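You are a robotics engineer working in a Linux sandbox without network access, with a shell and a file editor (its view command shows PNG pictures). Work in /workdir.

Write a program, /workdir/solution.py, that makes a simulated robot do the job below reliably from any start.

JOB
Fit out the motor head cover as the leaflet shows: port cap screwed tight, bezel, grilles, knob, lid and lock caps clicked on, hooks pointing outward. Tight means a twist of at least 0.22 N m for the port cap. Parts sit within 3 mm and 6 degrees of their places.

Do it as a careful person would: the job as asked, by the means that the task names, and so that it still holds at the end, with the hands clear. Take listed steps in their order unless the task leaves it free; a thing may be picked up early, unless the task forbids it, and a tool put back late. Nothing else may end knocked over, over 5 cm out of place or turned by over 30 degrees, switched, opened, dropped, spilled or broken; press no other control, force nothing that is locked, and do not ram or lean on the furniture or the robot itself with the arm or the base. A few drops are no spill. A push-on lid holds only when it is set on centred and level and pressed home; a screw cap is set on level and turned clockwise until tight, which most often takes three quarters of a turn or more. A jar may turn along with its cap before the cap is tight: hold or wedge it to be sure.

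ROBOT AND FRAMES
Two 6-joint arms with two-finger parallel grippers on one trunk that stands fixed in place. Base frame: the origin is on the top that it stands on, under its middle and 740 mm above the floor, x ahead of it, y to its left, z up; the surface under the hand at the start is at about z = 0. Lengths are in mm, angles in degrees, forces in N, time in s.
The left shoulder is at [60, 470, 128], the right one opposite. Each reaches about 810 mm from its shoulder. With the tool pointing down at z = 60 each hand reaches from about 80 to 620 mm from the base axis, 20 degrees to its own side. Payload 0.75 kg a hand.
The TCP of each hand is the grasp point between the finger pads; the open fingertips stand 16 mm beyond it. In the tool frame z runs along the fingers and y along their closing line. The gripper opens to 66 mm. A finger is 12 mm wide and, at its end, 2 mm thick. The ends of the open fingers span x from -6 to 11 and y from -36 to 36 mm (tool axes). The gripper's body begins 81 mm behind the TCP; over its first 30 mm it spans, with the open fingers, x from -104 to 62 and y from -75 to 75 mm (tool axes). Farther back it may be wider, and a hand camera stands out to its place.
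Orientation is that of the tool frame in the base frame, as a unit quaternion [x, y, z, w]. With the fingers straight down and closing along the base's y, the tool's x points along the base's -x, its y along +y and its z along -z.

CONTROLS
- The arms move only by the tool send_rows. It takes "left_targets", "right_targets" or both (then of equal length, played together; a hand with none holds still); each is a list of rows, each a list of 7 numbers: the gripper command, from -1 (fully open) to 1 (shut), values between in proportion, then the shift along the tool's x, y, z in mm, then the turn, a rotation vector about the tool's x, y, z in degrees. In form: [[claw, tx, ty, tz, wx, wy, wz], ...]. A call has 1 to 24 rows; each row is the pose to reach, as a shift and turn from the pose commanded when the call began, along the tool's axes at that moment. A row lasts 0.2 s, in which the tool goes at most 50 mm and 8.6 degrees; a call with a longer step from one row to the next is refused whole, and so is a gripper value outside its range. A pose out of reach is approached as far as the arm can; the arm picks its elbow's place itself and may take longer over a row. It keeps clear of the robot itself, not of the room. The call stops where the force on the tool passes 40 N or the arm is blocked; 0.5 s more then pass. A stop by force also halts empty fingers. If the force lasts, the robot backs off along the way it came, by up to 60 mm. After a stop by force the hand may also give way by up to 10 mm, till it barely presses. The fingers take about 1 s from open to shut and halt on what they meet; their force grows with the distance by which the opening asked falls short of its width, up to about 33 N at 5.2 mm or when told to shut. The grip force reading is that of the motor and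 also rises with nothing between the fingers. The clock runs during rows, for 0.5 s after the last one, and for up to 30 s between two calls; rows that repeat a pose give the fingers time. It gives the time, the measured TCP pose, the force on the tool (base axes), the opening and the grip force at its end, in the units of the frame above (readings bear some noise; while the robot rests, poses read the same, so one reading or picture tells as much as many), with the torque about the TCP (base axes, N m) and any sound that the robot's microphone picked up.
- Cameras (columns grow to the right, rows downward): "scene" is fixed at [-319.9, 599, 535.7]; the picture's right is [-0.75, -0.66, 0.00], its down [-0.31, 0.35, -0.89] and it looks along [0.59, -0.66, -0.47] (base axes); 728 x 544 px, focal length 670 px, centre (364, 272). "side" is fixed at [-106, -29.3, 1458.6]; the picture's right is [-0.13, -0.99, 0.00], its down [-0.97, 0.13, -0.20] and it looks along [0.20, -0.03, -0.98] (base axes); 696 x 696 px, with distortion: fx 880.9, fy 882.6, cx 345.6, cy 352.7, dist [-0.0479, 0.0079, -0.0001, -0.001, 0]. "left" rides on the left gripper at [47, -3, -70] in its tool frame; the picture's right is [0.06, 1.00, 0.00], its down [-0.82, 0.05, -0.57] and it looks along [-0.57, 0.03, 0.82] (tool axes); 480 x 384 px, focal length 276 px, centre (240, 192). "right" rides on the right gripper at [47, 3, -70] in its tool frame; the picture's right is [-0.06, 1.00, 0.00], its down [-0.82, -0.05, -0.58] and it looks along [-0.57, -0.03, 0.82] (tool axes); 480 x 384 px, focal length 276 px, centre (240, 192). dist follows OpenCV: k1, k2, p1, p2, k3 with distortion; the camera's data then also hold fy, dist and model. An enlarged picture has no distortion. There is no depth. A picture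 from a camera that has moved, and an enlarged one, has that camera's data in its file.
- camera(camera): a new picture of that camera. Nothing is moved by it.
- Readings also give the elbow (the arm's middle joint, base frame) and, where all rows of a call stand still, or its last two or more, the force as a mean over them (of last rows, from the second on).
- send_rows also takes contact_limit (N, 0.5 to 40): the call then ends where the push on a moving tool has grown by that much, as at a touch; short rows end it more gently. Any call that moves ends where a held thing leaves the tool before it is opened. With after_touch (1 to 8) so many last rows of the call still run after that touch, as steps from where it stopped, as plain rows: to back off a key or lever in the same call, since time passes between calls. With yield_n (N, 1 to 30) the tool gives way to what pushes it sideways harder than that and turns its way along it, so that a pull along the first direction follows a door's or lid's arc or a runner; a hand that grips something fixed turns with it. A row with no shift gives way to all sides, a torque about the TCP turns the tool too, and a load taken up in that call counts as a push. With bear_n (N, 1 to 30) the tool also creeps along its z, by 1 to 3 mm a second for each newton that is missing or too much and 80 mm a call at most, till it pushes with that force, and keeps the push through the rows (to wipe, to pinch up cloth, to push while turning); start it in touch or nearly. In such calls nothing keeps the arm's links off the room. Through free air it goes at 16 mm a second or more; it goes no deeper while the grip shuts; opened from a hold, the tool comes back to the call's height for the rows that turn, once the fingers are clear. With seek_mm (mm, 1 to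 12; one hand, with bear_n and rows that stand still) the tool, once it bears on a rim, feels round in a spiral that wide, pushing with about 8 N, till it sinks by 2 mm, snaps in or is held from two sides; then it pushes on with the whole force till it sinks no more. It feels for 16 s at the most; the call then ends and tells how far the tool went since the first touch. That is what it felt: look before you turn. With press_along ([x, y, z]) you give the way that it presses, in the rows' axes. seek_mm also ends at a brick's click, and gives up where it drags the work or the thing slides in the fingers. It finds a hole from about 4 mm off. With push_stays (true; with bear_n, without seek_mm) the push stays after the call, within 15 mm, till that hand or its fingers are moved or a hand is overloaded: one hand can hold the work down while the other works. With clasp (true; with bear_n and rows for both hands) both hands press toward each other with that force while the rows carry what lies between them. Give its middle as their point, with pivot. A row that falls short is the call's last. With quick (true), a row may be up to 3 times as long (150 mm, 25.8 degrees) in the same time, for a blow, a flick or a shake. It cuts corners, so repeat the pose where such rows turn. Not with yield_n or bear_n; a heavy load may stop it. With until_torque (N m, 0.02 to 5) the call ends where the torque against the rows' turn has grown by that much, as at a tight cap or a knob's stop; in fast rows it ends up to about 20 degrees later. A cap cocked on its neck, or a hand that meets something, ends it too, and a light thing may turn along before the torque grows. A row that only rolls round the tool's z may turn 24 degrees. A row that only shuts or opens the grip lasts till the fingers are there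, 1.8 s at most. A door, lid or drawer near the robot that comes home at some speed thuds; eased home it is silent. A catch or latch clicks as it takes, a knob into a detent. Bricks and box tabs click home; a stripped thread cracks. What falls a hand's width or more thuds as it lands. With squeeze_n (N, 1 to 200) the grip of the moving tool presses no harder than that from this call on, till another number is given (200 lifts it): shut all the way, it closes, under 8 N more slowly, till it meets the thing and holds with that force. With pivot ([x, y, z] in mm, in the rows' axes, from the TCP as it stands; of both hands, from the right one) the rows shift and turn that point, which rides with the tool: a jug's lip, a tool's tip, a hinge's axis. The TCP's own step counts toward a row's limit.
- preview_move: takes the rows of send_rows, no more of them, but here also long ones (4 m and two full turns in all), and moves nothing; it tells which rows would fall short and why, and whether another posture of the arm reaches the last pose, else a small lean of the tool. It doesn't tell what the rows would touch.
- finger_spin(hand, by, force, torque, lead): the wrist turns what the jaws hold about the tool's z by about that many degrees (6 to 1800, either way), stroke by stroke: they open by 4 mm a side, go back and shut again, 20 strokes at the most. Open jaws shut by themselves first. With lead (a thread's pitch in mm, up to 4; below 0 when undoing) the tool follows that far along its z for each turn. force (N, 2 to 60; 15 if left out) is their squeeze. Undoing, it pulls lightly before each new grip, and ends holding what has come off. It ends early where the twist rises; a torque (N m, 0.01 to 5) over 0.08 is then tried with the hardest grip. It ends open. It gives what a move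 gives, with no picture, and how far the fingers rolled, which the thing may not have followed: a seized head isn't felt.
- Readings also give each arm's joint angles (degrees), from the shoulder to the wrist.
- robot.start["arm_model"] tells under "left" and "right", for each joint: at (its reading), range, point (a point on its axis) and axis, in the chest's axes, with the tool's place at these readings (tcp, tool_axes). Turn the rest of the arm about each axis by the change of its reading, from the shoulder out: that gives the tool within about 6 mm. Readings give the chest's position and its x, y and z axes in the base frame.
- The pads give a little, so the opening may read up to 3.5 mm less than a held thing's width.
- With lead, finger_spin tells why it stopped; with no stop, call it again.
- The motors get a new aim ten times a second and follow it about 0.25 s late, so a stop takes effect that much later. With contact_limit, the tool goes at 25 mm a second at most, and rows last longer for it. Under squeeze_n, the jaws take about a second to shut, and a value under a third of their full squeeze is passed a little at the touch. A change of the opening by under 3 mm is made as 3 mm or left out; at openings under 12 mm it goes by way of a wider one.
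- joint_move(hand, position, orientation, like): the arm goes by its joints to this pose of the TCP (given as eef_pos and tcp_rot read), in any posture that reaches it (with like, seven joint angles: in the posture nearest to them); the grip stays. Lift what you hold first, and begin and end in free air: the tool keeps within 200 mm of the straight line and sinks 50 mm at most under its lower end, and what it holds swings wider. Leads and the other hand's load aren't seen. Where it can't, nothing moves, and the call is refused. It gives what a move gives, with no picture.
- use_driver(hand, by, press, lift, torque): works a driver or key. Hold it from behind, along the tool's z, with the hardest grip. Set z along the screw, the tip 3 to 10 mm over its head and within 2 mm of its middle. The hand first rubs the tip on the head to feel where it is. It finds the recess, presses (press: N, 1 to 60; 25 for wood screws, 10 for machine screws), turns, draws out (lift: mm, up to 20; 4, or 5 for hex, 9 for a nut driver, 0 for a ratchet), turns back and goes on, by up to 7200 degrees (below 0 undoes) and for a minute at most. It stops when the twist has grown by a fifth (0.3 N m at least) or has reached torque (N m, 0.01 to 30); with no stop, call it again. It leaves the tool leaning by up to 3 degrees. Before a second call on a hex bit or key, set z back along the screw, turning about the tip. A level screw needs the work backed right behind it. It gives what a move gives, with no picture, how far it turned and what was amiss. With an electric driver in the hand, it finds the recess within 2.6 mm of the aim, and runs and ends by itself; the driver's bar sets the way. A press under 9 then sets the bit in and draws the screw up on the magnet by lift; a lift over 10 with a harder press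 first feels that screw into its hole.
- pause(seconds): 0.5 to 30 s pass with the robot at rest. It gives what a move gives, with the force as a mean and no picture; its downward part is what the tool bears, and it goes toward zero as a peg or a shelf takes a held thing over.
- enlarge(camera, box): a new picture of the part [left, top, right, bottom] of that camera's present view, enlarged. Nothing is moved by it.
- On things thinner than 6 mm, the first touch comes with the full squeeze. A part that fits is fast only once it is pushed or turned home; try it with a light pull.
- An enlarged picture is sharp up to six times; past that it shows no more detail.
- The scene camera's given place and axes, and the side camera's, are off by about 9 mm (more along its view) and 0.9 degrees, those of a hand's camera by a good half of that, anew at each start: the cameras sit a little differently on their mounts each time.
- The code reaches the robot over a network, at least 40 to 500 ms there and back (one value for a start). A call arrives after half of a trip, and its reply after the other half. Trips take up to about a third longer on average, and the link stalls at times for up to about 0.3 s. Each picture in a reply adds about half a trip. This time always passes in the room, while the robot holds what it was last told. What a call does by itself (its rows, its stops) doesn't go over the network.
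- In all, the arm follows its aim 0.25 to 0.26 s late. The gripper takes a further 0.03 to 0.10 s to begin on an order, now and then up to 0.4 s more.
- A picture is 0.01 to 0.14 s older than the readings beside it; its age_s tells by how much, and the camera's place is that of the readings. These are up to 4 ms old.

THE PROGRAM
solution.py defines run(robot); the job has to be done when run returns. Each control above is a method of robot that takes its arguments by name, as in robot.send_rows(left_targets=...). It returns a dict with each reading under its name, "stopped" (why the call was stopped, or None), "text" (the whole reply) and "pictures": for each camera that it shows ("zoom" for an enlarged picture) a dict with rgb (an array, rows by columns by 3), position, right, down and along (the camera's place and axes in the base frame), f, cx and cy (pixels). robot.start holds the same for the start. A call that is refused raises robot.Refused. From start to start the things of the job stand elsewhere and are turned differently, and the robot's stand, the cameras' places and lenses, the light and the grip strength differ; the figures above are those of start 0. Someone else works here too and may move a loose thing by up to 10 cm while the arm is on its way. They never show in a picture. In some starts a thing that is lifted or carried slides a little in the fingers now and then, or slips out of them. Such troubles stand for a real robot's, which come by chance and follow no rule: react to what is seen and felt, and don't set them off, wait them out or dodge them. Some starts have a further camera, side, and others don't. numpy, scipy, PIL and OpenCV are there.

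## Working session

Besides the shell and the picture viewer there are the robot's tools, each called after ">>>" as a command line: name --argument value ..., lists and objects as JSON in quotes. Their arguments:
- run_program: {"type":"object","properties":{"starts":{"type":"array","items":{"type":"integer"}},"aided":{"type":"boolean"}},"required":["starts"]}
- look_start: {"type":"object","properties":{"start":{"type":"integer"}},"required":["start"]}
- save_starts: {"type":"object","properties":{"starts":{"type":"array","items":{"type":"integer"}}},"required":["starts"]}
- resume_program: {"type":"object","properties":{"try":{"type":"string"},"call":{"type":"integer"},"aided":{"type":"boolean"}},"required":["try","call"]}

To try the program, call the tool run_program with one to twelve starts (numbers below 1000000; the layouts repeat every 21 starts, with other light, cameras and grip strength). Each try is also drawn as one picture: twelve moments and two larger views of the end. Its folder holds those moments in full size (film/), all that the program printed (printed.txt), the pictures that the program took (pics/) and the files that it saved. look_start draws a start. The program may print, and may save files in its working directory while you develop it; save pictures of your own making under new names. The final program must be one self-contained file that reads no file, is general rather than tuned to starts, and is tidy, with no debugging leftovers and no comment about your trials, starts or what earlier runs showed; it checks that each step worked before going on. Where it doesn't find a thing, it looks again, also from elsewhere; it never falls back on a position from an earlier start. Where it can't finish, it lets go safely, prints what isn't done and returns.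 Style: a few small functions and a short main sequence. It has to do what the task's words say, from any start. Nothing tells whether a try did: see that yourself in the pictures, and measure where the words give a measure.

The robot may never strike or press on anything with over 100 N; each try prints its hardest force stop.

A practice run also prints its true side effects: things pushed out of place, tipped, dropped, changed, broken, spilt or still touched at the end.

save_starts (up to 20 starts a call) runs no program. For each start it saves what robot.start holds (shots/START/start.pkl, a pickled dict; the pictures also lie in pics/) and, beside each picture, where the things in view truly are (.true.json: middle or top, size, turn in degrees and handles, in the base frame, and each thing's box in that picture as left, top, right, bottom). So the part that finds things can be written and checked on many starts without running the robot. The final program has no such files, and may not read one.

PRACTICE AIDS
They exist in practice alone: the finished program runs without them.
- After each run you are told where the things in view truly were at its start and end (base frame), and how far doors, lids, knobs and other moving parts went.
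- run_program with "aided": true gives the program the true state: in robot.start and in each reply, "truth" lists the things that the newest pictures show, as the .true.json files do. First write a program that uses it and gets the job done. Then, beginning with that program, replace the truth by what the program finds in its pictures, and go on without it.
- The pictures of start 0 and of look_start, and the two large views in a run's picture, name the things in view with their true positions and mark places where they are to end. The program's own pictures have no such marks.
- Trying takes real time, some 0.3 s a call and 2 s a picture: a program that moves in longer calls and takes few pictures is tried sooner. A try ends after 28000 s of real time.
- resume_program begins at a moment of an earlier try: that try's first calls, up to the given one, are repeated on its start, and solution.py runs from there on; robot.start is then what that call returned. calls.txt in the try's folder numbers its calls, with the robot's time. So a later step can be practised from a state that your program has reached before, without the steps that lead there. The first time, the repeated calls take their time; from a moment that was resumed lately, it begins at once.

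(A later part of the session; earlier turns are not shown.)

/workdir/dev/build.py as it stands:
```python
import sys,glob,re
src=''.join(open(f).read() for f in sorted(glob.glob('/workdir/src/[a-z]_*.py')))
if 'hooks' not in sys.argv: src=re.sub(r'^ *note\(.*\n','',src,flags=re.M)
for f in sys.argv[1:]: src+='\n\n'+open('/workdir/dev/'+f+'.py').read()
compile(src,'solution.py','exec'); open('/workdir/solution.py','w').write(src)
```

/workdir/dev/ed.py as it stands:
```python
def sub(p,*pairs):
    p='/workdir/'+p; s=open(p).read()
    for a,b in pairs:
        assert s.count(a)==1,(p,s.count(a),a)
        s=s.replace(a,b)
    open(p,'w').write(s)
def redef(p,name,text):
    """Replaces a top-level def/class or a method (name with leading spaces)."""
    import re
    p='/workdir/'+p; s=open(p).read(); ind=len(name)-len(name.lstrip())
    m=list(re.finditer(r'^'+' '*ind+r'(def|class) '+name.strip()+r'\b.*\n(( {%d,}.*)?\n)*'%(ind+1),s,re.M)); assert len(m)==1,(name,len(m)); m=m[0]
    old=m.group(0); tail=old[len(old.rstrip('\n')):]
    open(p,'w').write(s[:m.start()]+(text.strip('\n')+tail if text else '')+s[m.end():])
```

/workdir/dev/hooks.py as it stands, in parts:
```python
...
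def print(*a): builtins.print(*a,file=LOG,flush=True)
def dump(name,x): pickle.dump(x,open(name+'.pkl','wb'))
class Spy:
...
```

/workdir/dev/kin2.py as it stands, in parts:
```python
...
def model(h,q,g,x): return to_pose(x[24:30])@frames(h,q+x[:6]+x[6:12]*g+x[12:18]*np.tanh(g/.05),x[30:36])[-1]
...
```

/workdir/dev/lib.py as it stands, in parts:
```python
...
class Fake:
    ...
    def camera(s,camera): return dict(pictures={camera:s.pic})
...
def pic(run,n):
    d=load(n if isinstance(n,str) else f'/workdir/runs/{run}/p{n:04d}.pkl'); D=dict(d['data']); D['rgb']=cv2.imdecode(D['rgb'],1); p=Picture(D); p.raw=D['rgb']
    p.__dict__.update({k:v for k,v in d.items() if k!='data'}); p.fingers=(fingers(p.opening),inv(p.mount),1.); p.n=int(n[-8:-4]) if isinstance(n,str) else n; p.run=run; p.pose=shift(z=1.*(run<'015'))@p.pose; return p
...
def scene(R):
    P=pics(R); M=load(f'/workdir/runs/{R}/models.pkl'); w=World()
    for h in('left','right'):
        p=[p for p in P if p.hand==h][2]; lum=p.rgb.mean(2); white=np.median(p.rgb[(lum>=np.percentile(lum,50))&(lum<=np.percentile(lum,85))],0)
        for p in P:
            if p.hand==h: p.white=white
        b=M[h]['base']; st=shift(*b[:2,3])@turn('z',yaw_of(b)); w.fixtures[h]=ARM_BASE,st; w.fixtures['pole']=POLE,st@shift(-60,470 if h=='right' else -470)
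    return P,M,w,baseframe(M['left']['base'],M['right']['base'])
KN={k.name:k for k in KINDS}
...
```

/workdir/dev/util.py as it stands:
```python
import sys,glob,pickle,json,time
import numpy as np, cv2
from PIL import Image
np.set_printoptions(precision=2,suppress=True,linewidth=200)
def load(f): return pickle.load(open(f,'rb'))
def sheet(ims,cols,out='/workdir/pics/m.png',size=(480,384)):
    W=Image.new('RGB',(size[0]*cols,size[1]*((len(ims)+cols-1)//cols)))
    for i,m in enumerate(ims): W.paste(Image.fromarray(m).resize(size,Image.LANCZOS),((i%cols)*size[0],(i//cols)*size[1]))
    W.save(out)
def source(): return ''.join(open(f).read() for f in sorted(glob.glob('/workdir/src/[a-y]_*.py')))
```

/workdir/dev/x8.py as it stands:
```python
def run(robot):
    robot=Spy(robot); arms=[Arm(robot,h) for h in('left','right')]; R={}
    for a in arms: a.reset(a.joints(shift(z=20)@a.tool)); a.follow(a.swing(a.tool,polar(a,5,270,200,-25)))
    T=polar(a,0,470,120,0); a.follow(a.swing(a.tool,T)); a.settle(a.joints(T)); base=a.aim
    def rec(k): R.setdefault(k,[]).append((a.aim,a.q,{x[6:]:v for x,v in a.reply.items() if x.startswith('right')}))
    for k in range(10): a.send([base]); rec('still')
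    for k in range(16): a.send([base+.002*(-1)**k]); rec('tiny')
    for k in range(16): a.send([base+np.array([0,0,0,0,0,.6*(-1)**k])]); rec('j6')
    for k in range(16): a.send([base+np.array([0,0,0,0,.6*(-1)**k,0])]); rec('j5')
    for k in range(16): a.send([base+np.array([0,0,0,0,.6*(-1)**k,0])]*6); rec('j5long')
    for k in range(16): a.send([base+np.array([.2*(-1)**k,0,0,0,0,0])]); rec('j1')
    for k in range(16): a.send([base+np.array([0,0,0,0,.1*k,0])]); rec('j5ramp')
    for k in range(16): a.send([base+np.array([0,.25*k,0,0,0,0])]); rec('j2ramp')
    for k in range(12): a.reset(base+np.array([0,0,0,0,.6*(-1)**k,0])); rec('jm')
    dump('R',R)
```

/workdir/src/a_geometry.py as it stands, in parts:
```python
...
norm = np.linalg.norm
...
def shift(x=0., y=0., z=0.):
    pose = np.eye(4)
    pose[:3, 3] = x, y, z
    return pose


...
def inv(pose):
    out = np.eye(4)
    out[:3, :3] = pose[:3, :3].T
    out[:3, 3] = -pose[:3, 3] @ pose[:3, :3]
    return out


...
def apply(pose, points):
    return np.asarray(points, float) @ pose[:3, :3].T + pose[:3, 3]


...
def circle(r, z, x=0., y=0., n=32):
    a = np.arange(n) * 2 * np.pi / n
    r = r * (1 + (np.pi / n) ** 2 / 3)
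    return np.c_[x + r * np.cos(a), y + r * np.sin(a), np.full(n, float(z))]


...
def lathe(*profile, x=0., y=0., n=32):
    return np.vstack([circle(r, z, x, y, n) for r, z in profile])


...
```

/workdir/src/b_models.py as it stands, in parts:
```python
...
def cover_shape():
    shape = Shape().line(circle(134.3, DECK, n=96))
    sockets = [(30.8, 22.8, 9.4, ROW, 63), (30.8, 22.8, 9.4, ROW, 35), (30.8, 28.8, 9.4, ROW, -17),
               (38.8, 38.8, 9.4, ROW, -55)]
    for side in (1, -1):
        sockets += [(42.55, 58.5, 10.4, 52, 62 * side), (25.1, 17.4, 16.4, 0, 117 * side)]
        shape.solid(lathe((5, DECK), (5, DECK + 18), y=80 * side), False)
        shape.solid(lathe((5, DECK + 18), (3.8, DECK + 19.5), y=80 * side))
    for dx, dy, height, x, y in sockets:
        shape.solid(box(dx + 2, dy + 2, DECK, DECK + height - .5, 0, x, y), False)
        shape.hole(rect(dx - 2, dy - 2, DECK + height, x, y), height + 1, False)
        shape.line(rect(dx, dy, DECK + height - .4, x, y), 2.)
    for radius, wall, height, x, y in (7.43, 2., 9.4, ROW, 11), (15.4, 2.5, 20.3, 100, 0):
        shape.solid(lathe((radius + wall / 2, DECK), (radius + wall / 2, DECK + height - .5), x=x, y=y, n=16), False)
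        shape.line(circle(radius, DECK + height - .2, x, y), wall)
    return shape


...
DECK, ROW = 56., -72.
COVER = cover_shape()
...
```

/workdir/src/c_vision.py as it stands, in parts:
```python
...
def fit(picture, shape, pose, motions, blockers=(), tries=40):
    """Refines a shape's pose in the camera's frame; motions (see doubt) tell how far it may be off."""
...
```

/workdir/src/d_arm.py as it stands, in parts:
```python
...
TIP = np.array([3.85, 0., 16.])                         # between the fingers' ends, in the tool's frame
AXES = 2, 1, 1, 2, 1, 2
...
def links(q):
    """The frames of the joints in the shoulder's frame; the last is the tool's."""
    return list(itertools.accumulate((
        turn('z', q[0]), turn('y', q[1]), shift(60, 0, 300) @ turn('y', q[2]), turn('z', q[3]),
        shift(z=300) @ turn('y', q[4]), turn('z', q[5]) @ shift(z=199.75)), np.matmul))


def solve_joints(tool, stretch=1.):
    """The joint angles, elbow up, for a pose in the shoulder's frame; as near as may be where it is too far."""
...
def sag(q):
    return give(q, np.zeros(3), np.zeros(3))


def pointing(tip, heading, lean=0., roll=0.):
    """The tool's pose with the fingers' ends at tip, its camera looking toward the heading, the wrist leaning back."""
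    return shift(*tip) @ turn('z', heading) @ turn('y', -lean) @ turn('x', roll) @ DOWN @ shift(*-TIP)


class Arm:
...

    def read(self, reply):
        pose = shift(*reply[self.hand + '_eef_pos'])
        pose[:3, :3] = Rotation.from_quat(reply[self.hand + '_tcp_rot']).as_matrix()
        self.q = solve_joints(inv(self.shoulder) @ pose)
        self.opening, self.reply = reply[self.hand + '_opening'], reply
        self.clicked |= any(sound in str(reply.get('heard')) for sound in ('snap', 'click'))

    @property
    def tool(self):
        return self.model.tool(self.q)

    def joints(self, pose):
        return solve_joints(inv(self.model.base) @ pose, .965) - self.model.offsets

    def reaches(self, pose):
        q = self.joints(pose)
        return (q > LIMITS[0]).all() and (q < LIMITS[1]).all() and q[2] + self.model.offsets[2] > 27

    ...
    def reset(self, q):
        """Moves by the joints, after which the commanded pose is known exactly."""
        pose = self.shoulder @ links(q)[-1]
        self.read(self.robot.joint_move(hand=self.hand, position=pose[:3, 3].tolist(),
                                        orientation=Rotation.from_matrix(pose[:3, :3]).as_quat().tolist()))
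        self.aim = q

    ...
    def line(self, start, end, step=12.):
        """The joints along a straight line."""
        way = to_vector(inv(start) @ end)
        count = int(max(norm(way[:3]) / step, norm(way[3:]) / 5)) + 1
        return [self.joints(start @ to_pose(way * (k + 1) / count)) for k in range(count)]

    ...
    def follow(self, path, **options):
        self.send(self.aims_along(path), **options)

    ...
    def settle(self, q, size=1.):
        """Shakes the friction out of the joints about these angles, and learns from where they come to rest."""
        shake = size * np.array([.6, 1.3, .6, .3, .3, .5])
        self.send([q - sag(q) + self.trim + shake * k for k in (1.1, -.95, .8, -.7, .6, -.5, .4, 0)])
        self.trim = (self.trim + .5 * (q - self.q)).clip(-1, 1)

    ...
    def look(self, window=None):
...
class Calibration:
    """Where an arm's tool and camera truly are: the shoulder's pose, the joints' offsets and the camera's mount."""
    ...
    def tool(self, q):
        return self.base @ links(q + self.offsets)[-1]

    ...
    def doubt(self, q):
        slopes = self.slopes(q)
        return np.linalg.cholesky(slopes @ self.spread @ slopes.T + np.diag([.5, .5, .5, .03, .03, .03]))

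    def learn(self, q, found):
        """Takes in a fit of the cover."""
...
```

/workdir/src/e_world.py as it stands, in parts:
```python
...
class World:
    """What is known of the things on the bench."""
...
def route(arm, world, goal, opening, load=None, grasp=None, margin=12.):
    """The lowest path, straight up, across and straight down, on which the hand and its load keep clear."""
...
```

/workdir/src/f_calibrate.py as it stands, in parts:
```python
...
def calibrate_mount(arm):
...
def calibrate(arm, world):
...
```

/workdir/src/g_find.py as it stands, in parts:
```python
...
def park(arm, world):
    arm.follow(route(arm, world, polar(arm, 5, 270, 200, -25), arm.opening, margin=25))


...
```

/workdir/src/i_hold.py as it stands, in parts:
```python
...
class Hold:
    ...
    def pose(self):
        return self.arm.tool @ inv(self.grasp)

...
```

```bash
cd /workdir/dev && cat > t17.py <<'E'
from lib import *
R=load('../runs/017_start1/R.pkl'); print(R['j5'][0][2])
for k,L in R.items():
    D=np.array([a+sag(q)-q for a,q,_ in L]); X=np.array([r['eef_pos'] for _,_,r in L]); F=np.array([r['ft_force']+r['moment'] for _,_,r in L])
    print(k,'lag sd',D[2::2].std(0),'pos sd',X[2::2].std(0),'F sd',F[2::2].std(0))
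    if k!='still':
        for j in (1,2,4): print('    j%d'%(j+1),D[:,j])
E
python3 t17.py
```

```text
{'eef_pos': [532.6, -470.2, 136.6], 'tcp_rot': [-0.001, 1.0, -0.002, -0.003], 'ft_force': [0.2, -0.5, -1.0], 'moment': [0.03, -0.07, -0.02], 'opening': 65.9, 'finger_force': 0.0, 'joint angles': [0.0, 24.1, 0.0, 73.9, -0.2, 82.5, -0.1], 'elbow': [237.1, -470.0, 377.8], "joints allow a turn about the tool's z of": [170.0, -170.0]}
still lag sd [0.02 0.04 0.11 0.   0.07 0.02] pos sd [0.23 0.15 0.26] F sd [0.82 0.29 0.45 0.03 0.01 0.01]
tiny lag sd [0.03 0.03 0.04 0.06 0.05 0.04] pos sd [0.09 0.1  0.2 ] F sd [0.48 0.31 0.56 0.02 0.04 0.02]
    j2 [-0.05 -0.06 -0.05 -0.07 -0.07 -0.07 -0.06 -0.09 -0.08 -0.08 -0.08  0.    0.01 -0.02 -0.01 -0.02]
    j3 [0.21 0.2  0.22 0.27 0.27 0.28 0.28 0.33 0.33 0.34 0.35 0.22 0.23 0.26 0.28 0.27]
    j5 [-0.15 -0.15 -0.16 -0.2  -0.19 -0.22 -0.21 -0.25 -0.24 -0.26 -0.26 -0.12 -0.11 -0.13 -0.14 -0.15]
j6 lag sd [0.03 0.05 0.09 0.1  0.15 0.12] pos sd [0.38 0.24 0.21] F sd [2.82 0.47 1.   0.02 0.09 0.01]
    j2 [-0.01 -0.05 -0.01  0.08 -0.06  0.04  0.03 -0.04  0.03 -0.01  0.03  0.05  0.    0.14  0.1   0.06]
    j3 [ 0.27  0.36  0.15 -0.09  0.16  0.01  0.06  0.16  0.07  0.15 -0.05 -0.07  0.08 -0.17 -0.11 -0.02]
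    j5 [-0.14 -0.3   0.2   0.24 -0.1   0.06  0.03 -0.    0.02 -0.14  0.36  0.13  0.04  0.37  0.23  0.08]
j5 lag sd [0.02 0.04 0.06 0.11 0.2  0.03] pos sd [0.62 0.28 0.1 ] F sd [2.45 0.34 1.01 0.01 0.02 0.02]
    j2 [0.03 0.06 0.05 0.05 0.01 0.14 0.09 0.11 0.05 0.08 0.12 0.08 0.13 0.06 0.12 0.12]
    j3 [ 0.07 -0.02  0.05  0.07  0.1  -0.07 -0.01 -0.05  0.05  0.05 -0.02  0.05 -0.08  0.08 -0.02 -0.  ]
    j5 [ 0.16 -0.29  0.27 -0.14  0.14 -0.21  0.64 -0.44  0.38  0.08  0.5  -0.03  0.55 -0.16  0.04 -0.37]
j5long lag sd [0.02 0.05 0.08 0.09 0.22 0.04] pos sd [0.73 0.27 0.11] F sd [2.76 0.44 1.18 0.01 0.02 0.02]
    j2 [0.08 0.14 0.1  0.18 0.12 0.12 0.1  0.15 0.25 0.19 0.17 0.17 0.19 0.21 0.2  0.13]
    j3 [ 0.06 -0.05  0.04 -0.12 -0.   -0.02  0.03  0.01 -0.18 -0.06 -0.03 -0.06 -0.09 -0.09 -0.14  0.01]
    j5 [ 0.23  0.24  0.45  0.38  0.25 -0.12  0.12 -0.18  0.17  0.19  0.34  0.21  0.73 -0.26  0.65 -0.28]
j1 lag sd [0.01 0.02 0.05 0.04 0.06 0.02] pos sd [0.16 0.07 0.17] F sd [2.53 0.42 1.1  0.01 0.07 0.01]
    j2 [0.11 0.15 0.19 0.18 0.22 0.21 0.23 0.15 0.17 0.17 0.17 0.17 0.17 0.17 0.2  0.2 ]
    j3 [ 0.09  0.01 -0.09 -0.1  -0.21 -0.23 -0.26 -0.13 -0.16 -0.16 -0.16 -0.16 -0.16 -0.16 -0.18 -0.18]
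    j5 [0.38 0.42 0.48 0.5  0.57 0.59 0.6  0.44 0.45 0.45 0.45 0.45 0.45 0.45 0.44 0.44]
j5ramp lag sd [0.02 0.02 0.06 0.   0.14 0.02] pos sd [1.14 0.14 0.18] F sd [2.83 0.51 1.14 0.01 0.06 0.02]
    j2 [0.2  0.2  0.24 0.22 0.22 0.22 0.21 0.19 0.19 0.19 0.17 0.21 0.21 0.19 0.19 0.23]
    j3 [-0.18 -0.18 -0.23 -0.18 -0.18 -0.18 -0.12 -0.08 -0.08 -0.08 -0.04 -0.11 -0.1  -0.06 -0.06 -0.12]
    j5 [0.44 0.54 0.3  0.37 0.47 0.57 0.05 0.12 0.22 0.32 0.41 0.19 0.27 0.36 0.46 0.23]
j2ramp lag sd [0.02 0.1  0.07 0.   0.1  0.02] pos sd [0.21 0.13 8.65] F sd [1.58 0.4  0.71 0.02 0.07 0.02]
    j2 [0.16 0.47 0.6  0.65 0.65 0.5  0.68 0.53 0.59 0.36 0.45 0.57 0.38 0.7  0.51 0.61]
    j3 [ 0.04 -0.06  0.    0.11 -0.03  0.04  0.   -0.01  0.03 -0.01  0.16  0.23  0.07 -0.02  0.16  0.16]
    j5 [-0.08  0.19  0.25  0.34  0.27  0.26  0.24  0.2   0.23  0.07  0.06  0.12  0.02  0.39  0.08  0.23]
jm lag sd [0.03 0.07 0.03 0.13 0.12 0.04] pos sd [0.34 0.25 0.41] F sd [1.53 0.27 0.23 0.03 0.01 0.01]
    j2 [-0.78 -0.75 -0.58 -0.56 -0.53 -0.5  -0.5  -0.47 -0.4  -0.48 -0.42 -0.33]
    j3 [-0.08  0.07  0.06  0.05  0.04  0.04  0.05  0.06 -0.03  0.14  0.02 -0.07]
    j5 [ 0.2  -0.37  0.43 -0.09  0.52 -0.02  0.25 -0.42  0.57 -0.37  0.54  0.15]
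```

```bash
cd /workdir/dev && cat > t18.py <<'E'
from lib import *
R=load('../runs/017_start1/R.pkl')
for k,L in R.items():
    J=np.array([np.delete(r['joint angles'],2) for _,_,r in L]); Q=np.array([q for _,q,_ in L]); A=np.array([a+sag(q) for a,q,_ in L])
    print(k,'ik-read sd',(Q-J).std(0),'pos',np.array([(links(q)[-1]-links(j)[-1])[:3,3] for q,j in zip(Q,J)]).std(0))
    if k in('j6','j5','j5ramp','j2ramp','j1'):
        for j in (1,2,3,4): print('    j%d'%(j+1),(A-J)[:,j].round(1))
        print('    x ',np.array([r['eef_pos'][0]-530 for _,_,r in L]).round(1)); print('    t5',np.array([r['moment'][1]-.2*r['ft_force'][0] for _,_,r in L]).round(1))
E
python3 t18.py
```

```text
still ik-read sd [0.02 0.03 0.07 0.   0.06 0.04] pos [0.16 0.16 0.15]
tiny ik-read sd [0.04 0.03 0.05 0.03 0.05 0.04] pos [0.13 0.27 0.27]
j6 ik-read sd [0.02 0.06 0.08 0.01 0.07 0.07] pos [0.16 0.17 0.24]
    j2 [-0.1 -0.1 -0.1 -0.1 -0.1 -0.1 -0.1 -0.1 -0.1 -0.1 -0.1 -0.1 -0.1 -0.1 -0.1 -0.1]
    j3 [0.4 0.4 0.3 0.2 0.2 0.2 0.2 0.2 0.2 0.2 0.1 0.1 0.1 0.1 0.1 0.1]
    j4 [ 0.2  0.2  0.2  0.2  0.  -0.   0.   0.1  0.1  0.1  0.1  0.1  0.2  0.2  0.2  0.2]
    j5 [-0.2 -0.3  0.1  0.1 -0.1 -0.1 -0.1 -0.  -0.1 -0.1  0.3 -0.   0.1  0.2  0.1 -0. ]
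    x  [4.5 4.3 5.2 4.3 4.2 4.1 4.2 4.5 4.2 4.  4.9 4.  4.3 4.4 4.2 4. ]
    t5 [ 0.1 -0.1 -1.2 -0.1 -0.4 -0.1 -0.2 -0.2  0.  -0.1 -1.3  0.2 -0.6 -0.1  0.   0. ]
j5 ik-read sd [0.02 0.04 0.05 0.03 0.08 0.03] pos [0.15 0.11 0.21]
    j2 [-0.1 -0.1 -0.  -0.  -0.  -0.  -0.  -0.  -0.  -0.  -0.  -0.  -0.  -0.  -0.  -0. ]
    j3 [0.1 0.1 0.1 0.1 0.1 0.1 0.1 0.1 0.1 0.1 0.1 0.1 0.1 0.1 0.1 0.1]
    j4 [ 0.2 -0.1 -0.   0.1  0.1  0.1  0.2  0.2  0.2 -0.1 -0.1 -0.  -0.   0.1  0.1  0.1]
    j5 [ 0.1 -0.4  0.3 -0.1  0.2 -0.4  0.6 -0.5  0.4  0.1  0.5 -0.   0.4 -0.1 -0.  -0.5]
    x  [2.6 4.8 2.9 5.7 2.7 4.9 3.9 4.2 3.3 6.4 3.4 6.  3.3 5.7 1.8 4.6]
    t5 [-0.1  0.5 -0.3 -0.5 -0.2  0.4 -1.2  0.9 -0.6 -0.9 -0.6 -0.6 -0.7  0.2  0.5  0.8]
j5long ik-read sd [0.05 0.04 0.07 0.01 0.08 0.07] pos [0.21 0.4  0.38]
j1 ik-read sd [0.06 0.03 0.04 0.01 0.06 0.02] pos [0.09 0.46 0.09]
    j2 [0.1 0.1 0.1 0.1 0.1 0.1 0.1 0.1 0.1 0.1 0.1 0.1 0.1 0.1 0.1 0.1]
    j3 [ 0.1  0.   0.   0.  -0.1 -0.1 -0.1 -0.1 -0.1 -0.1 -0.1 -0.1 -0.1 -0.1 -0.1 -0.1]
    j4 [0.  0.  0.  0.  0.1 0.1 0.1 0.1 0.1 0.1 0.1 0.1 0.1 0.1 0.1 0.1]
    j5 [0.5 0.5 0.5 0.5 0.5 0.5 0.5 0.5 0.5 0.5 0.5 0.5 0.5 0.5 0.5 0.5]
    x  [5.5 5.3 5.1 5.1 4.9 4.9 4.8 4.8 4.7 4.7 4.7 4.7 4.7 4.7 4.6 4.6]
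    t5 [-0.7 -0.9 -0.9 -0.1 -1.  -0.2 -1.1 -0.2 -0.2 -0.1  0.1 -0.2 -0.1 -0.3 -0.2 -0.5]
j5ramp ik-read sd [0.02 0.02 0.04 0.   0.06 0.02] pos [0.19 0.14 0.21]
    j2 [0.1 0.1 0.1 0.1 0.1 0.1 0.1 0.1 0.1 0.1 0.1 0.1 0.1 0.1 0.1 0.1]
    j3 [-0.1 -0.1 -0.1 -0.1 -0.1 -0.1  0.   0.   0.   0.   0.   0.   0.   0.1  0.1  0.1]
    j4 [0.1 0.1 0.1 0.1 0.1 0.1 0.1 0.1 0.1 0.1 0.1 0.1 0.1 0.1 0.1 0.1]
    j5 [0.5 0.6 0.2 0.3 0.4 0.5 0.1 0.1 0.2 0.3 0.5 0.1 0.2 0.3 0.4 0.1]
    x  [ 4.6  4.6  3.2  3.3  3.3  3.3  1.4  1.5  1.5  1.5  1.6  0.2  0.2  0.3  0.3 -1.1]
    t5 [-0.4 -0.2  1.   0.6 -0.2 -0.2  1.2  0.2  0.6  0.4  0.1  1.1  0.6  0.4 -0.2  1.1]
j2ramp ik-read sd [0.01 0.05 0.06 0.   0.05 0.01] pos [0.16 0.12 0.33]
    j2 [0.1 0.3 0.5 0.5 0.5 0.3 0.5 0.4 0.5 0.3 0.4 0.6 0.3 0.6 0.4 0.6]
    j3 [0.1 0.1 0.1 0.1 0.1 0.1 0.1 0.1 0.1 0.1 0.2 0.2 0.2 0.2 0.2 0.2]
    j4 [-0.1 -0.1 -0.1 -0.1 -0.1 -0.1 -0.1 -0.1 -0.1 -0.1 -0.1 -0.1 -0.1 -0.1 -0.1 -0.1]
    j5 [-0.1  0.1  0.2  0.3  0.2  0.2  0.2  0.1  0.2 -0.   0.1  0.2 -0.1  0.3  0.   0.2]
    x  [3.7 4.2 4.7 5.5 4.7 5.  4.8 4.6 4.9 4.1 4.8 5.3 4.2 5.1 4.7 5.2]
    t5 [0.8 0.8 0.9 0.5 0.7 1.  0.6 0.9 0.6 1.2 0.8 0.5 1.4 0.2 0.7 0.2]
jm ik-read sd [0.03 0.04 0.05 0.02 0.07 0.04] pos [0.15 0.18 0.27]
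```

```bash
cd /workdir
cd dev && cat > t19.py <<'E'
from lib import *
import collections
D=collections.defaultdict(lambda:collections.defaultdict(list))
for R in sorted(glob.glob(f'/workdir/runs/{sys.argv[1]}*')):
    R=R.split('/')[-1]; last=None
    for f in sorted(glob.glob(f'/workdir/runs/{R}/p[0-9]*.pkl')):
        tag=load(f)['tag']; n=n+1 if tag==last else 0; last=tag
        if tag[:4] not in('pick','seat') or n>2: continue
        p=pic(R,f); k=KN[tag[5:]]; c=[T for nm,T,_ in p.things if nm==k.name]
        if not c: continue
        W=min(c,key=lambda T:norm(T[:2,3]-(p.pose@inv(p.mount))[:2,3])); bl=[p.fingers,(COVER,inv(p.pose),0)]+[(KN[nm].shape,inv(p.pose)@T,0) for nm,T,_ in p.things if T is not W]
        F=fit(p,k.shape,inv(p.pose)@W,doubt([2,2,2.5,.2,.2,4]),bl,60); T=p.pose@F.pose
        if F.score>.3: D[k.name][tag[0]+str(n)].append([F.score,*(T[:3,3]-W[:3,3])] if tag[0]=='s' else [F.score,T[2,3]])
for k,v in D.items(): print('%-12s'%k,*[f'{t}{np.median(x,0)}({np.median(np.abs(np.array(x)[:,-1]-np.median(x,0)[-1])):.1f})' for t,x in v.items() if len(x)>2])
E
python3 t19.py 015
```

```text
seal         p0[ 0.72 -1.9 ](0.2) p1[ 0.59 -1.22](0.0) p2[ 0.5  -0.97](0.1)
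port cap     p0[0.5  0.85](0.2) p1[0.51 0.28](0.2) p2[0.51 0.42](0.2)
filter       p0[ 0.58 -0.9 ](0.5) p1[0.61 0.4 ](0.2) p2[0.54 0.41](0.2) s0[ 0.72  0.21 -1.15  0.9 ](0.1)
grille       p0[0.71 0.26](0.2) p1[0.66 0.31](0.3) p2[0.63 0.29](0.2) s0[ 0.68  0.3  -1.36  0.87](0.2)
red switch   p0[0.42 0.64](0.2) p1[0.44 0.61](0.1) p2[0.45 0.82](0.4) s0[ 0.47  0.22 -0.24  0.82](0.1)
green switch p0[0.41 0.84](0.3) p1[0.47 0.66](0.2) p2[0.47 0.78](0.1) s0[ 0.51  0.61 -0.32  1.02](0.0)
lens         p0[ 0.59 -1.67](0.7) p1[0.56 1.07](0.2) p2[0.48 1.9 ](0.1)
controller   p0[0.48 0.9 ](0.6) p1[0.59 0.35](0.3) p2[0.59 0.62](0.3) s0[ 0.61 -0.26 -0.    0.98](0.1)
outlet       p0[0.36 1.53](0.1) p1[0.56 0.55](0.3) p2[0.59 0.54](0.3) s0[ 0.53 -0.24 -0.38  0.92](0.1)
bezel        p0[ 0.72 -0.49](0.5) p1[ 0.66 -0.11](0.4) p2[0.6  0.02](0.6) s0[ 0.75 -0.15  0.53  2.78](0.4)
knob         p0[ 0.43 -0.28](0.5) p1[0.54 0.12](0.2) p2[0.54 0.34](0.4) s0[ 0.53 -0.18 -0.43  0.37](0.5)
lid          p0[0.6  0.66](0.4) p1[0.6  0.44](0.4) p2[0.59 0.86](0.4) s0[ 0.62 -0.18 -0.3   1.6 ](0.6)
handle       p0[ 0.73 -0.35](0.4) p1[ 0.72 -0.32](0.2) p2[ 0.68 -0.  ](0.4) s0[ 0.74 -0.32  1.26  1.52](0.2)
lock cap     p0[ 0.57 -0.99](0.4) p1[0.54 0.4 ](0.2) p2[0.52 0.78](0.1) s0[0.61 0.01 0.17 1.08](0.3)
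hook         p0[ 0.45 -2.01](0.8) p1[ 0.43 -0.76](0.4) p2[ 0.38 -0.25](0.3) s0[ 0.41 -0.25  0.3  -0.12](0.9)
```

```bash
cd /workdir/dev && cat > t20.py <<'E'
from lib import *
for R in sys.argv[1:]:
    R=R.replace('_','_start'); print(R)
    for f in sorted(glob.glob(f'/workdir/runs/{R}/p[0-9]*.pkl')):
        tag=load(f)['tag']
        if tag[:4]!='seat' or tag[5:8] not in('fil','gri','han','loc','red','out'): continue
        p=pic(R,f); k=KN[tag[5:]]; c=[T for nm,T,_ in p.things if nm==k.name]
        W=min(c,key=lambda T:norm(T[:2,3]-(p.pose@inv(p.mount))[:2,3])); bl=[p.fingers]+[(KN[nm].shape,inv(p.pose)@T,0) for nm,T,_ in p.things if T is not W]
        F=fit(p,k.shape,inv(p.pose)@W,doubt([2,2,2.5,.2,.2,4]),bl+[(COVER,inv(p.pose),0)],60); T=p.pose@F.pose
        C=fit(p,COVER,inv(p.pose),doubt([1.5,1.5,.5,.1,.1,.2],shift(*W[:3,3])),bl+[(k.shape,F.pose,.5)],60)
        print(' ',p.n,k.name,p.hand[0],W[1,3],'part %.2f'%F.score,T[:3,3]-W[:3,3],'cover %.2f'%C.score,C.count,apply(p.pose@C.pose,W[:3,3])-W[:3,3],'f %.0f'%p.f)
E
python3 t20.py 015_0 015_1 015_16
```

```text
015_start0
  291 filter r 62.0 part 0.73 [1.43 1.28 0.8 ] cover 0.53 217 [1.38 0.3  1.16] f 520
  324 filter r -62.0 part 0.76 [1.71 1.54 0.96] cover 0.37 264 [ 1.5   1.04 -1.29] f 549
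  359 grille r 62.0 part 0.70 [1.01 0.61 0.7 ] cover 0.82 156 [1.19 0.41 0.39] f 467
  393 grille r -62.0 part 0.69 [1.76 0.62 0.87] cover 0.72 172 [ 1.53  0.98 -0.02] f 465
  426 red switch r 63.0 part 0.52 [0.91 0.01 0.69] cover 0.40 343 [ 0.64 -0.05  0.09] f 689
  616 outlet l -55.0 part 0.55 [ 0.58 -0.35  1.07] cover 0.21 349 [-1.28 -0.45 -0.44] f 689
  758 handle l 0.0 part 0.72 [0.02 2.93 2.21] cover 0.62 111 [0.33 1.08 0.1 ] f 276
  793 lock cap r 80.0 part 0.57 [0.11 0.88 0.87] cover 0.79 202 [ 0.33  1.37 -0.88] f 689
  828 lock cap r -80.0 part 0.67 [0.43 0.19 1.63] cover 0.75 66 [ 0.92  0.71 -0.38] f 690
015_start1
  231 filter r 62.0 part 0.73 [ 0.89 -1.15  0.71] cover 0.65 235 [ 0.79 -0.75 -0.49] f 489
  262 filter r -62.0 part 0.73 [ 0.6  -1.29  0.85] cover 0.40 135 [ 0.26 -1.62 -0.93] f 503
  346 grille r 62.0 part 0.67 [ 0.87 -1.69  0.58] cover 0.71 192 [ 0.81 -0.99 -0.49] f 433
  382 grille r -62.0 part 0.64 [ 0.05 -1.66  1.06] cover 0.21 175 [ 1.53 -1.47 -0.04] f 443
  414 red switch r 63.0 part 0.47 [ 0.71 -0.79  0.7 ] cover 0.51 311 [ 1.01 -0.33 -0.32] f 689
  605 outlet l -55.0 part 0.52 [-1.12 -0.49  1.1 ] cover 0.20 315 [-2.64 -0.68  0.27] f 689
  788 handle l 0.0 part 0.82 [-0.32  0.86  1.31] cover 0.56 127 [-0.08 -0.03 -0.09] f 276
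  820 lock cap r 80.0 part 0.60 [ 0.28 -0.12 -0.01] cover 0.75 145 [ 0.13 -0.49 -0.35] f 689
015_start16
  226 filter r 62.0 part 0.68 [ 1.31 -1.79  1.05] cover 0.67 289 [ 1.18 -1.89  0.26] f 472
  258 filter r -62.0 part 0.72 [ 0.21 -1.35  0.9 ] cover 0.25 198 [ 2.43 -2.    0.02] f 489
  300 grille r 62.0 part 0.62 [ 1.11 -1.38  0.79] cover 0.69 192 [ 1.03 -0.61 -0.35] f 424
  336 grille r -62.0 part 0.61 [ 0.71 -1.36  0.95] cover 0.34 149 [ 1.19 -1.41  1.74] f 435
  369 red switch l 63.0 part 0.52 [ 0.89 -0.36  0.75] cover 0.32 318 [1.75 0.13 0.08] f 690
  577 outlet l -55.0 part 0.54 [-0.15  0.19  0.54] cover 0.35 289 [-1.05  0.98  0.46] f 637
  728 handle l 0.0 part 0.83 [-0.62  0.67  0.63] cover 0.63 137 [-0.29  0.26 -0.38] f 276
  760 lock cap r 80.0 part 0.61 [-0.44  0.16  1.13] cover 0.77 148 [-0.35  1.09 -1.4 ] f 690
  793 lock cap r -80.0 part 0.58 [-0.19  0.17  1.03] cover 0.00 0 [-0. -0.  0.] f 690
```

```bash
cd /workdir/dev && cat > t21.py <<'E'
from lib import *
for R in sys.argv[2:]:
    R=R.replace('_','_start'); print(R); M=load(f'/workdir/runs/{R}/models.pkl'); C={}
    for h in M: C[h]=Calibration(np.eye(4),np.eye(4)); C[h].__dict__.update(M[h])
    for f in sorted(glob.glob(f'/workdir/runs/{R}/p[0-9]*.pkl')):
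        d=load(f); tag=d['tag']
        if tag[:4] not in('seat','hand') or d['hand']!=sys.argv[1]: continue
        p=pic(R,f); m=C[p.hand]; tip=apply(m.tool(p.q),TIP)
        if norm(tip[:2])>130: continue
        bl=[p.fingers]+[(KN[nm].shape,inv(p.pose)@T,1.5) for nm,T,_ in p.things]; P=m.camera(p.q); at=np.r_[tip[:2],66]
        F=fit(p,COVER,inv(P),doubt([1.5,1.5,.6,.15,.15,.2],shift(*at)),bl,80)
        if F.score<.5 or F.count<100: continue
        print(' ',p.n,tag,'%.2f'%F.score,F.count,'orig',apply(p.pose@F.pose,at)-at,'now',apply(P@F.pose,at)-at,p.q.round()); m.learn(p.q,F)
E
python3 t21.py right 015_0 015_16
```

```text
015_start0
  140 hand port cap 0.64 111 orig [-0.44 -0.94  0.12] now [-0.44 -0.94  0.12] [51. 29. 69. -4. 79.  5.]
  177 hand port cap 0.68 100 orig [1.36 0.95 0.35] now [1.42 1.22 0.48] [50. 30. 68. -4. 79.  4.]
  212 hand port cap 0.75 160 orig [ 1.24  0.8  -0.17] now [ 1.17  0.97 -0.15] [50. 32. 67. -3. 80.  5.]
  215 hand port cap 0.72 215 orig [1.42 0.61 0.91] now [1.26 0.69 0.87] [50. 31. 57. -3. 91.  5.]
  229 hand filter 0.61 137 orig [0.7  0.66 0.12] now [0.39 0.66 0.07] [ 59.  35.  61.  -3.  82. -32.]
  291 seat filter 0.76 136 orig [ 1.25  1.66 -0.11] now [ 0.87  1.53 -0.19] [ 59.  36.  57.  -3.  85. -32.]
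  305 hand filter 0.66 120 orig [ 1.53  1.29 -0.36] now [ 0.98  0.96 -0.49] [ 53.  20.  86.  -9.  79. -37.]
  359 seat grille 0.83 153 orig [1.12 0.62 0.35] now [0.52 0.24 0.25] [ 59.  36.  58.  -4.  85. -32.]
  375 hand grille 0.70 125 orig [ 1.53  1.16 -0.24] now [ 0.64  0.55 -0.29] [ 50.  14.  93.  -4.  71. -40.]
  393 seat grille 0.70 151 orig [ 1.51  1.   -0.05] now [ 0.44  0.23 -0.05] [ 50.  14.  92.  -4.  71. -41.]
  407 hand red switch 0.65 140 orig [ 0.71  0.83 -0.48] now [-0.08  0.19 -0.28] [ 75.  41.  55.  -9. 102. -17.]
  426 seat red switch 0.54 238 orig [ 0.77  0.54 -0.57] now [ 0.04  0.04 -0.27] [ 75.  41.  51.  -9. 106. -17.]
  793 seat lock cap 0.79 202 orig [ 0.33  1.41 -0.93] now [-0.53  0.79 -0.78] [ 65.  33.  63.  -3.  83. -26.]
  842 hand hook 0.62 172 orig [-0.03  1.01 -0.34] now [-0.66  0.63 -0.16] [ 67.  41.  47.  -3.  90. -25.]
  864 seat hook 0.66 140 orig [-0.89  1.17 -0.46] now [-1.39  0.87 -0.28] [ 67.  42.  43.  -3.  93. -25.]
  878 hand hook 0.56 178 orig [ 0.37  0.31 -0.07] now [-1.02 -0.68  0.09] [ 51.   0. 109.  -4.  69. -40.]
  894 hand hook 0.55 164 orig [0.51 0.37 0.2 ] now [-0.78 -0.55  0.38] [ 52.   1. 108.  -5.  70. -38.]
  913 seat hook 0.59 117 orig [ 0.44  0.37 -0.13] now [-0.74 -0.42  0.06] [ 52.  -0. 107.  -6.  71. -39.]
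015_start16
  118 hand port cap 0.72 103 orig [-0.09 -0.09  0.85] now [-0.09 -0.09  0.85] [49. 45. 42. -2. 89.  3.]
  189 hand port cap 0.68 116 orig [ 1.86  0.32 -0.17] now [ 1.82  0.23 -0.48] [49. 46. 39. -2. 91.  3.]
  192 hand port cap 0.74 159 orig [ 1.75 -0.88  0.57] now [ 1.57 -0.93  0.23] [ 49.  48.  27.  -3. 103.   3.]
  226 seat filter 0.66 283 orig [ 1.28 -1.91  0.26] now [ 0.87 -1.86 -0.02] [ 54.  46.  40.   4.  86. -36.]
  300 seat grille 0.70 187 orig [ 1.02 -0.64 -0.19] now [ 0.42 -0.39 -0.5 ] [ 54.  49.  32.   4.  92. -36.]
  760 seat lock cap 0.78 145 orig [-0.36  1.18 -1.57] now [-1.08  1.42 -1.64] [ 60.  47.  36.   1.  92. -29.]
  807 hand hook 0.66 186 orig [-0.68  0.25 -0.18] now [-1.36  0.47 -0.07] [ 61.  50.  30.   5.  87. -29.]
  836 seat hook 0.59 173 orig [-1.18 -1.06  0.93] now [-1.57 -0.88  1.07] [ 60.  46.  36.   6.  83. -30.]
  868 seat hook 0.56 110 orig [-0.5   0.15  0.21] now [-0.81  0.36 -0.07] [ 49.  14.  89.  -3.  80. -40.]
```

```bash
cd /workdir/dev && python3 - <<'E'
from ed import *
sub('src/b_models.py',("line(circle(134.3, DECK, n=96))","line(circle(134.3, DECK - .5, n=96))"),
("[(30.8, 22.8, 9.4, ROW, 63), (30.8, 22.8, 9.4, ROW, 35), (30.8, 28.8, 9.4, ROW, -17),\n               (38.8, 38.8, 9.4, ROW, -55)]","[(30.8, 22.8, 9, ROW, 63), (30.8, 22.8, 9, ROW, 35), (30.8, 28.8, 9, ROW, -17), (38.8, 38.8, 9, ROW, -55)]"),
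("58.5, 10.4,","58.5, 10,"),("17.4, 16.4,","17.4, 16,"),("lathe((5, DECK), (5, DECK + 18), y","lathe((5, DECK), (5, DECK + 17.2), y"),("(5, DECK + 18), (3.8, DECK + 19.5)","(5, DECK + 17.2), (3.8, DECK + 18.7)"),
("DECK + height - .5, 0, x, y)","DECK + height - .9, 0, x, y)"),("DECK + height - .4, x, y)","DECK + height - .8, x, y)"),
("(7.43, 2., 9.4, ROW, 11), (15.4, 2.5, 20.3, 100, 0)","(7.43, 2., 9, ROW, 11), (15.4, 2.5, 20, 100, 0)"),("DECK + height - .5), x=x","DECK + height - .9), x=x"),("DECK + height - .2, x, y)","DECK + height - .65, x, y)"))
redef('src/d_arm.py','    read','''
    def read(self, reply):
        """Takes in the readings; the tool's place refines the joints' angles, which are given more coarsely."""
        q = np.delete(reply[self.hand + '_joint angles'], 2) * np.where(np.equal(AXES, 2), -self.side, 1)
        frames = self.shoulder @ np.array(links(q))
        slopes = np.radians(np.cross(frames[range(6), :3, AXES], frames[-1, :3, 3] - frames[:, :3, 3]))
        self.q = q + np.linalg.pinv(slopes.T) @ (reply[self.hand + '_eef_pos'] - frames[-1, :3, 3])
        self.opening, self.reply = reply[self.hand + '_opening'], reply
        self.clicked |= any(sound in str(reply.get('heard')) for sound in ('snap', 'click'))
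''')
open('x9.py','w').write('''
def run(robot):
    robot=Spy(robot); DATA['world']=world=World(); arms=[Arm(robot,h) for h in('left','right')]
    for arm in arms: arm.reset(arm.joints(shift(z=20)@arm.tool)); calibrate_mount(arm)
    for arm in arms:
        DATA['tag']='cal'; calibrate(arm,world); DATA['tag']='low'
        S=[(100,0),(52,62),(0,110),(-72,55),(-72,-55),(0,-110),(52,-62),(0,0)]
        for k,(x,y) in enumerate(S+S[-2::-1]):
            T=[T for T in(pointing([x,y,DECK+38],-90*arm.side,l) for l in range(0,35,5)) if arm.reaches(shift(z=35)@T)]
            if not T: continue
            arm.follow(route(arm,world,T[0],66)); q=arm.q; r=arm.reply
            ik=solve_joints(inv(arm.shoulder)@np.r_[np.c_[Rotation.from_quat(r[arm.hand+'_tcp_rot']).as_matrix(),r[arm.hand+'_eef_pos']],[[0,0,0,1]]])
            arm.look(); print(x,y,q-ik,arm.q-q)
            if k%4==0: arm.settle(arm.joints(T[0])); arm.look()
        park(arm,world)
    dump('models',{a.hand:a.model.__dict__ for a in arms})
''')
E
cd ..; python3 dev/build.py hooks x9; cd dev; python3 - <<'E'
from lib import *
for s in (0,3):
  for h in('left','right'):
    f=Fake(s); a=Arm(f,h); r=f.start; ik=solve_joints(inv(a.shoulder)@np.r_[np.c_[Rotation.from_quat(r[h+'_tcp_rot']).as_matrix(),r[h+'_eef_pos']],[[0,0,0,1]]]); print(a.q-ik,r['chest position'],r['chest axes'][0])
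print({k:v for k,v in r['pictures']['left'].items() if k!='rgb'})
E
```

```text
[ 0.01  0.01 -0.02 -0.02  0.02  0.06] [-0.1, -0.0, 128.0] [1.0, -0.0004, 0.0]
[-0.04  0.09 -0.12  0.07  0.16  0.  ] [-0.1, -0.0, 128.0] [1.0, -0.0004, 0.0]
[-0.01  0.02 -0.02  0.01  0.03 -0.02] [0.1, -0.1, 128.1] [1.0, 0.0, 0.0]
[-0.03  0.18 -0.34  0.08  0.22 -0.09] [0.1, -0.1, 128.1] [1.0, 0.0, 0.0]
{'position': array([337.3, 368. , 344.2]), 'right': array([-0.06,  1.  ,  0.01]), 'down': array([0.83, 0.05, 0.56]), 'along': array([ 0.56,  0.04, -0.83]), 'f': 276.2, 'cx': 240.0, 'cy': 192.0, 'age_s': 0.023}
```

>>> run_program --starts '[0,16]'

```text
start 0: the program ran to its end; ended at 162 s after 114 calls; force stops 0; side effects: none; picture: runs/018_start0/film.png
truly, at the start (base frame, mm): red rocker switch middle [98.0, 34.0, 14.0], turned -77.0 degrees; green rocker switch middle [203.0, 176.0, 14.0], turned -89.0 degrees; pilot lens middle [257.0, 166.0, 12.0], turned -80.0 degrees; speed controller middle [164.0, 278.0, 16.0], turned -77.0 degrees; tool outlet middle [92.0, 270.0, 15.0], turned -79.0 degrees; port seal middle [204.0, -535.0, 5.0], turned -110.0 degrees; cover handle middle [424.0, 185.0, 30.0], turned -103.0 degrees; exhaust filter middle [150.0, -328.0, 10.0], turned -99.0 degrees; cord hook middle [432.0, -372.0, 21.0], turned 81.0 degrees; exhaust filter middle [49.0, -317.0, 10.0], turned -54.0 degrees; cord hook middle [426.0, -440.0, 21.0], turned -72.0 degrees; switch bezel middle [326.0, 213.0, 11.0], turned -92.0 degrees; speed knob middle [250.0, 208.0, 8.0], turned -115.0 degrees; outlet lid middle [143.0, 205.0, 7.0], turned -102.0 degrees; port cap middle [433.0, -503.0, 11.0], turned -72.0 degrees; exhaust grille middle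 [267.0, -345.0, 12.0], turned -72.0 degrees
truly, at the end (base frame, mm): red rocker switch middle [98.0, 34.0, 14.0], turned -77.0 degrees; green rocker switch middle [203.0, 176.0, 14.0], turned -89.0 degrees; pilot lens middle [257.0, 166.0, 12.0], turned -80.0 degrees; speed controller middle [164.0, 278.0, 16.0], turned -77.0 degrees; tool outlet middle [92.0, 270.0, 15.0], turned -79.0 degrees; port seal middle [204.0, -535.0, 5.0], turned -110.0 degrees; cover handle middle [424.0, 185.0, 30.0], turned -103.0 degrees; exhaust filter middle [150.0, -328.0, 10.0], turned -99.0 degrees; cord hook middle [432.0, -372.0, 21.0], turned 81.0 degrees; exhaust filter middle [49.0, -317.0, 10.0], turned -54.0 degrees; cord hook middle [426.0, -440.0, 21.0], turned -72.0 degrees; switch bezel middle [326.0, 213.0, 11.0], turned -92.0 degrees; speed knob middle [250.0, 208.0, 8.0], turned -115.0 degrees; outlet lid middle [143.0, 205.0, 7.0], turned -102.0 degrees; port cap middle [433.0, -503.0, 11.0], turned -72.0 degrees; exhaust grille middle [267.0, -345.0, 12.0], turned -72.0 degrees

start 16: the program ran to its end; ended at 158 s after 121 calls; force stops 0; side effects: none; picture: runs/018_start16/film.png
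truly, at the start (base frame, mm): red rocker switch middle [239.0, 179.0, 14.0], turned -84.0 degrees; green rocker switch middle [226.0, 229.0, 14.0], turned -104.0 degrees; pilot lens middle [252.0, 127.0, 12.0], turned -79.0 degrees; speed controller middle [136.0, 276.0, 16.0], turned -100.0 degrees; tool outlet middle [160.0, 212.0, 15.0], turned -74.0 degrees; port seal middle [115.0, -346.0, 5.0], turned -76.0 degrees; cover handle middle [446.0, 250.0, 30.0], turned -98.0 degrees; exhaust filter middle [160.0, -261.0, 10.0], turned -104.0 degrees; cord hook middle [447.0, -240.0, 21.0], turned 90.0 degrees; exhaust filter middle [237.0, -304.0, 10.0], turned -121.0 degrees; cord hook middle [437.0, -370.0, 21.0], turned -79.0 degrees; switch bezel middle [371.0, 237.0, 11.0], turned -87.0 degrees; speed knob middle [295.0, 232.0, 8.0], turned -76.0 degrees; outlet lid middle [282.0, 296.0, 7.0], turned -90.0 degrees; port cap middle [388.0, -444.0, 11.0], turned -93.0 degrees; exhaust grille middle [325.0, -285.0, 12.0], turned -88.0 degrees
truly, at the end (base frame, mm): red rocker switch middle [239.0, 179.0, 14.0], turned -84.0 degrees; green rocker switch middle [226.0, 229.0, 14.0], turned -104.0 degrees; pilot lens middle [252.0, 127.0, 12.0], turned -79.0 degrees; speed controller middle [136.0, 276.0, 16.0], turned -100.0 degrees; tool outlet middle [160.0, 212.0, 15.0], turned -74.0 degrees; port seal middle [115.0, -346.0, 5.0], turned -76.0 degrees; cover handle middle [446.0, 250.0, 30.0], turned -98.0 degrees; exhaust filter middle [160.0, -261.0, 10.0], turned -104.0 degrees; cord hook middle [447.0, -240.0, 21.0], turned 90.0 degrees; exhaust filter middle [237.0, -304.0, 10.0], turned -121.0 degrees; cord hook middle [437.0, -370.0, 21.0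], turned -79.0 degrees; switch bezel middle [371.0, 237.0, 11.0], turned -87.0 degrees; speed knob middle [295.0, 232.0, 8.0], turned -76.0 degrees; outlet lid middle [282.0, 296.0, 7.0], turned -90.0 degrees; port cap middle [388.0, -444.0, 11.0], turned -93.0 degrees; exhaust grille middle [325.0, -285.0, 12.0], turned -88.0 degrees
```

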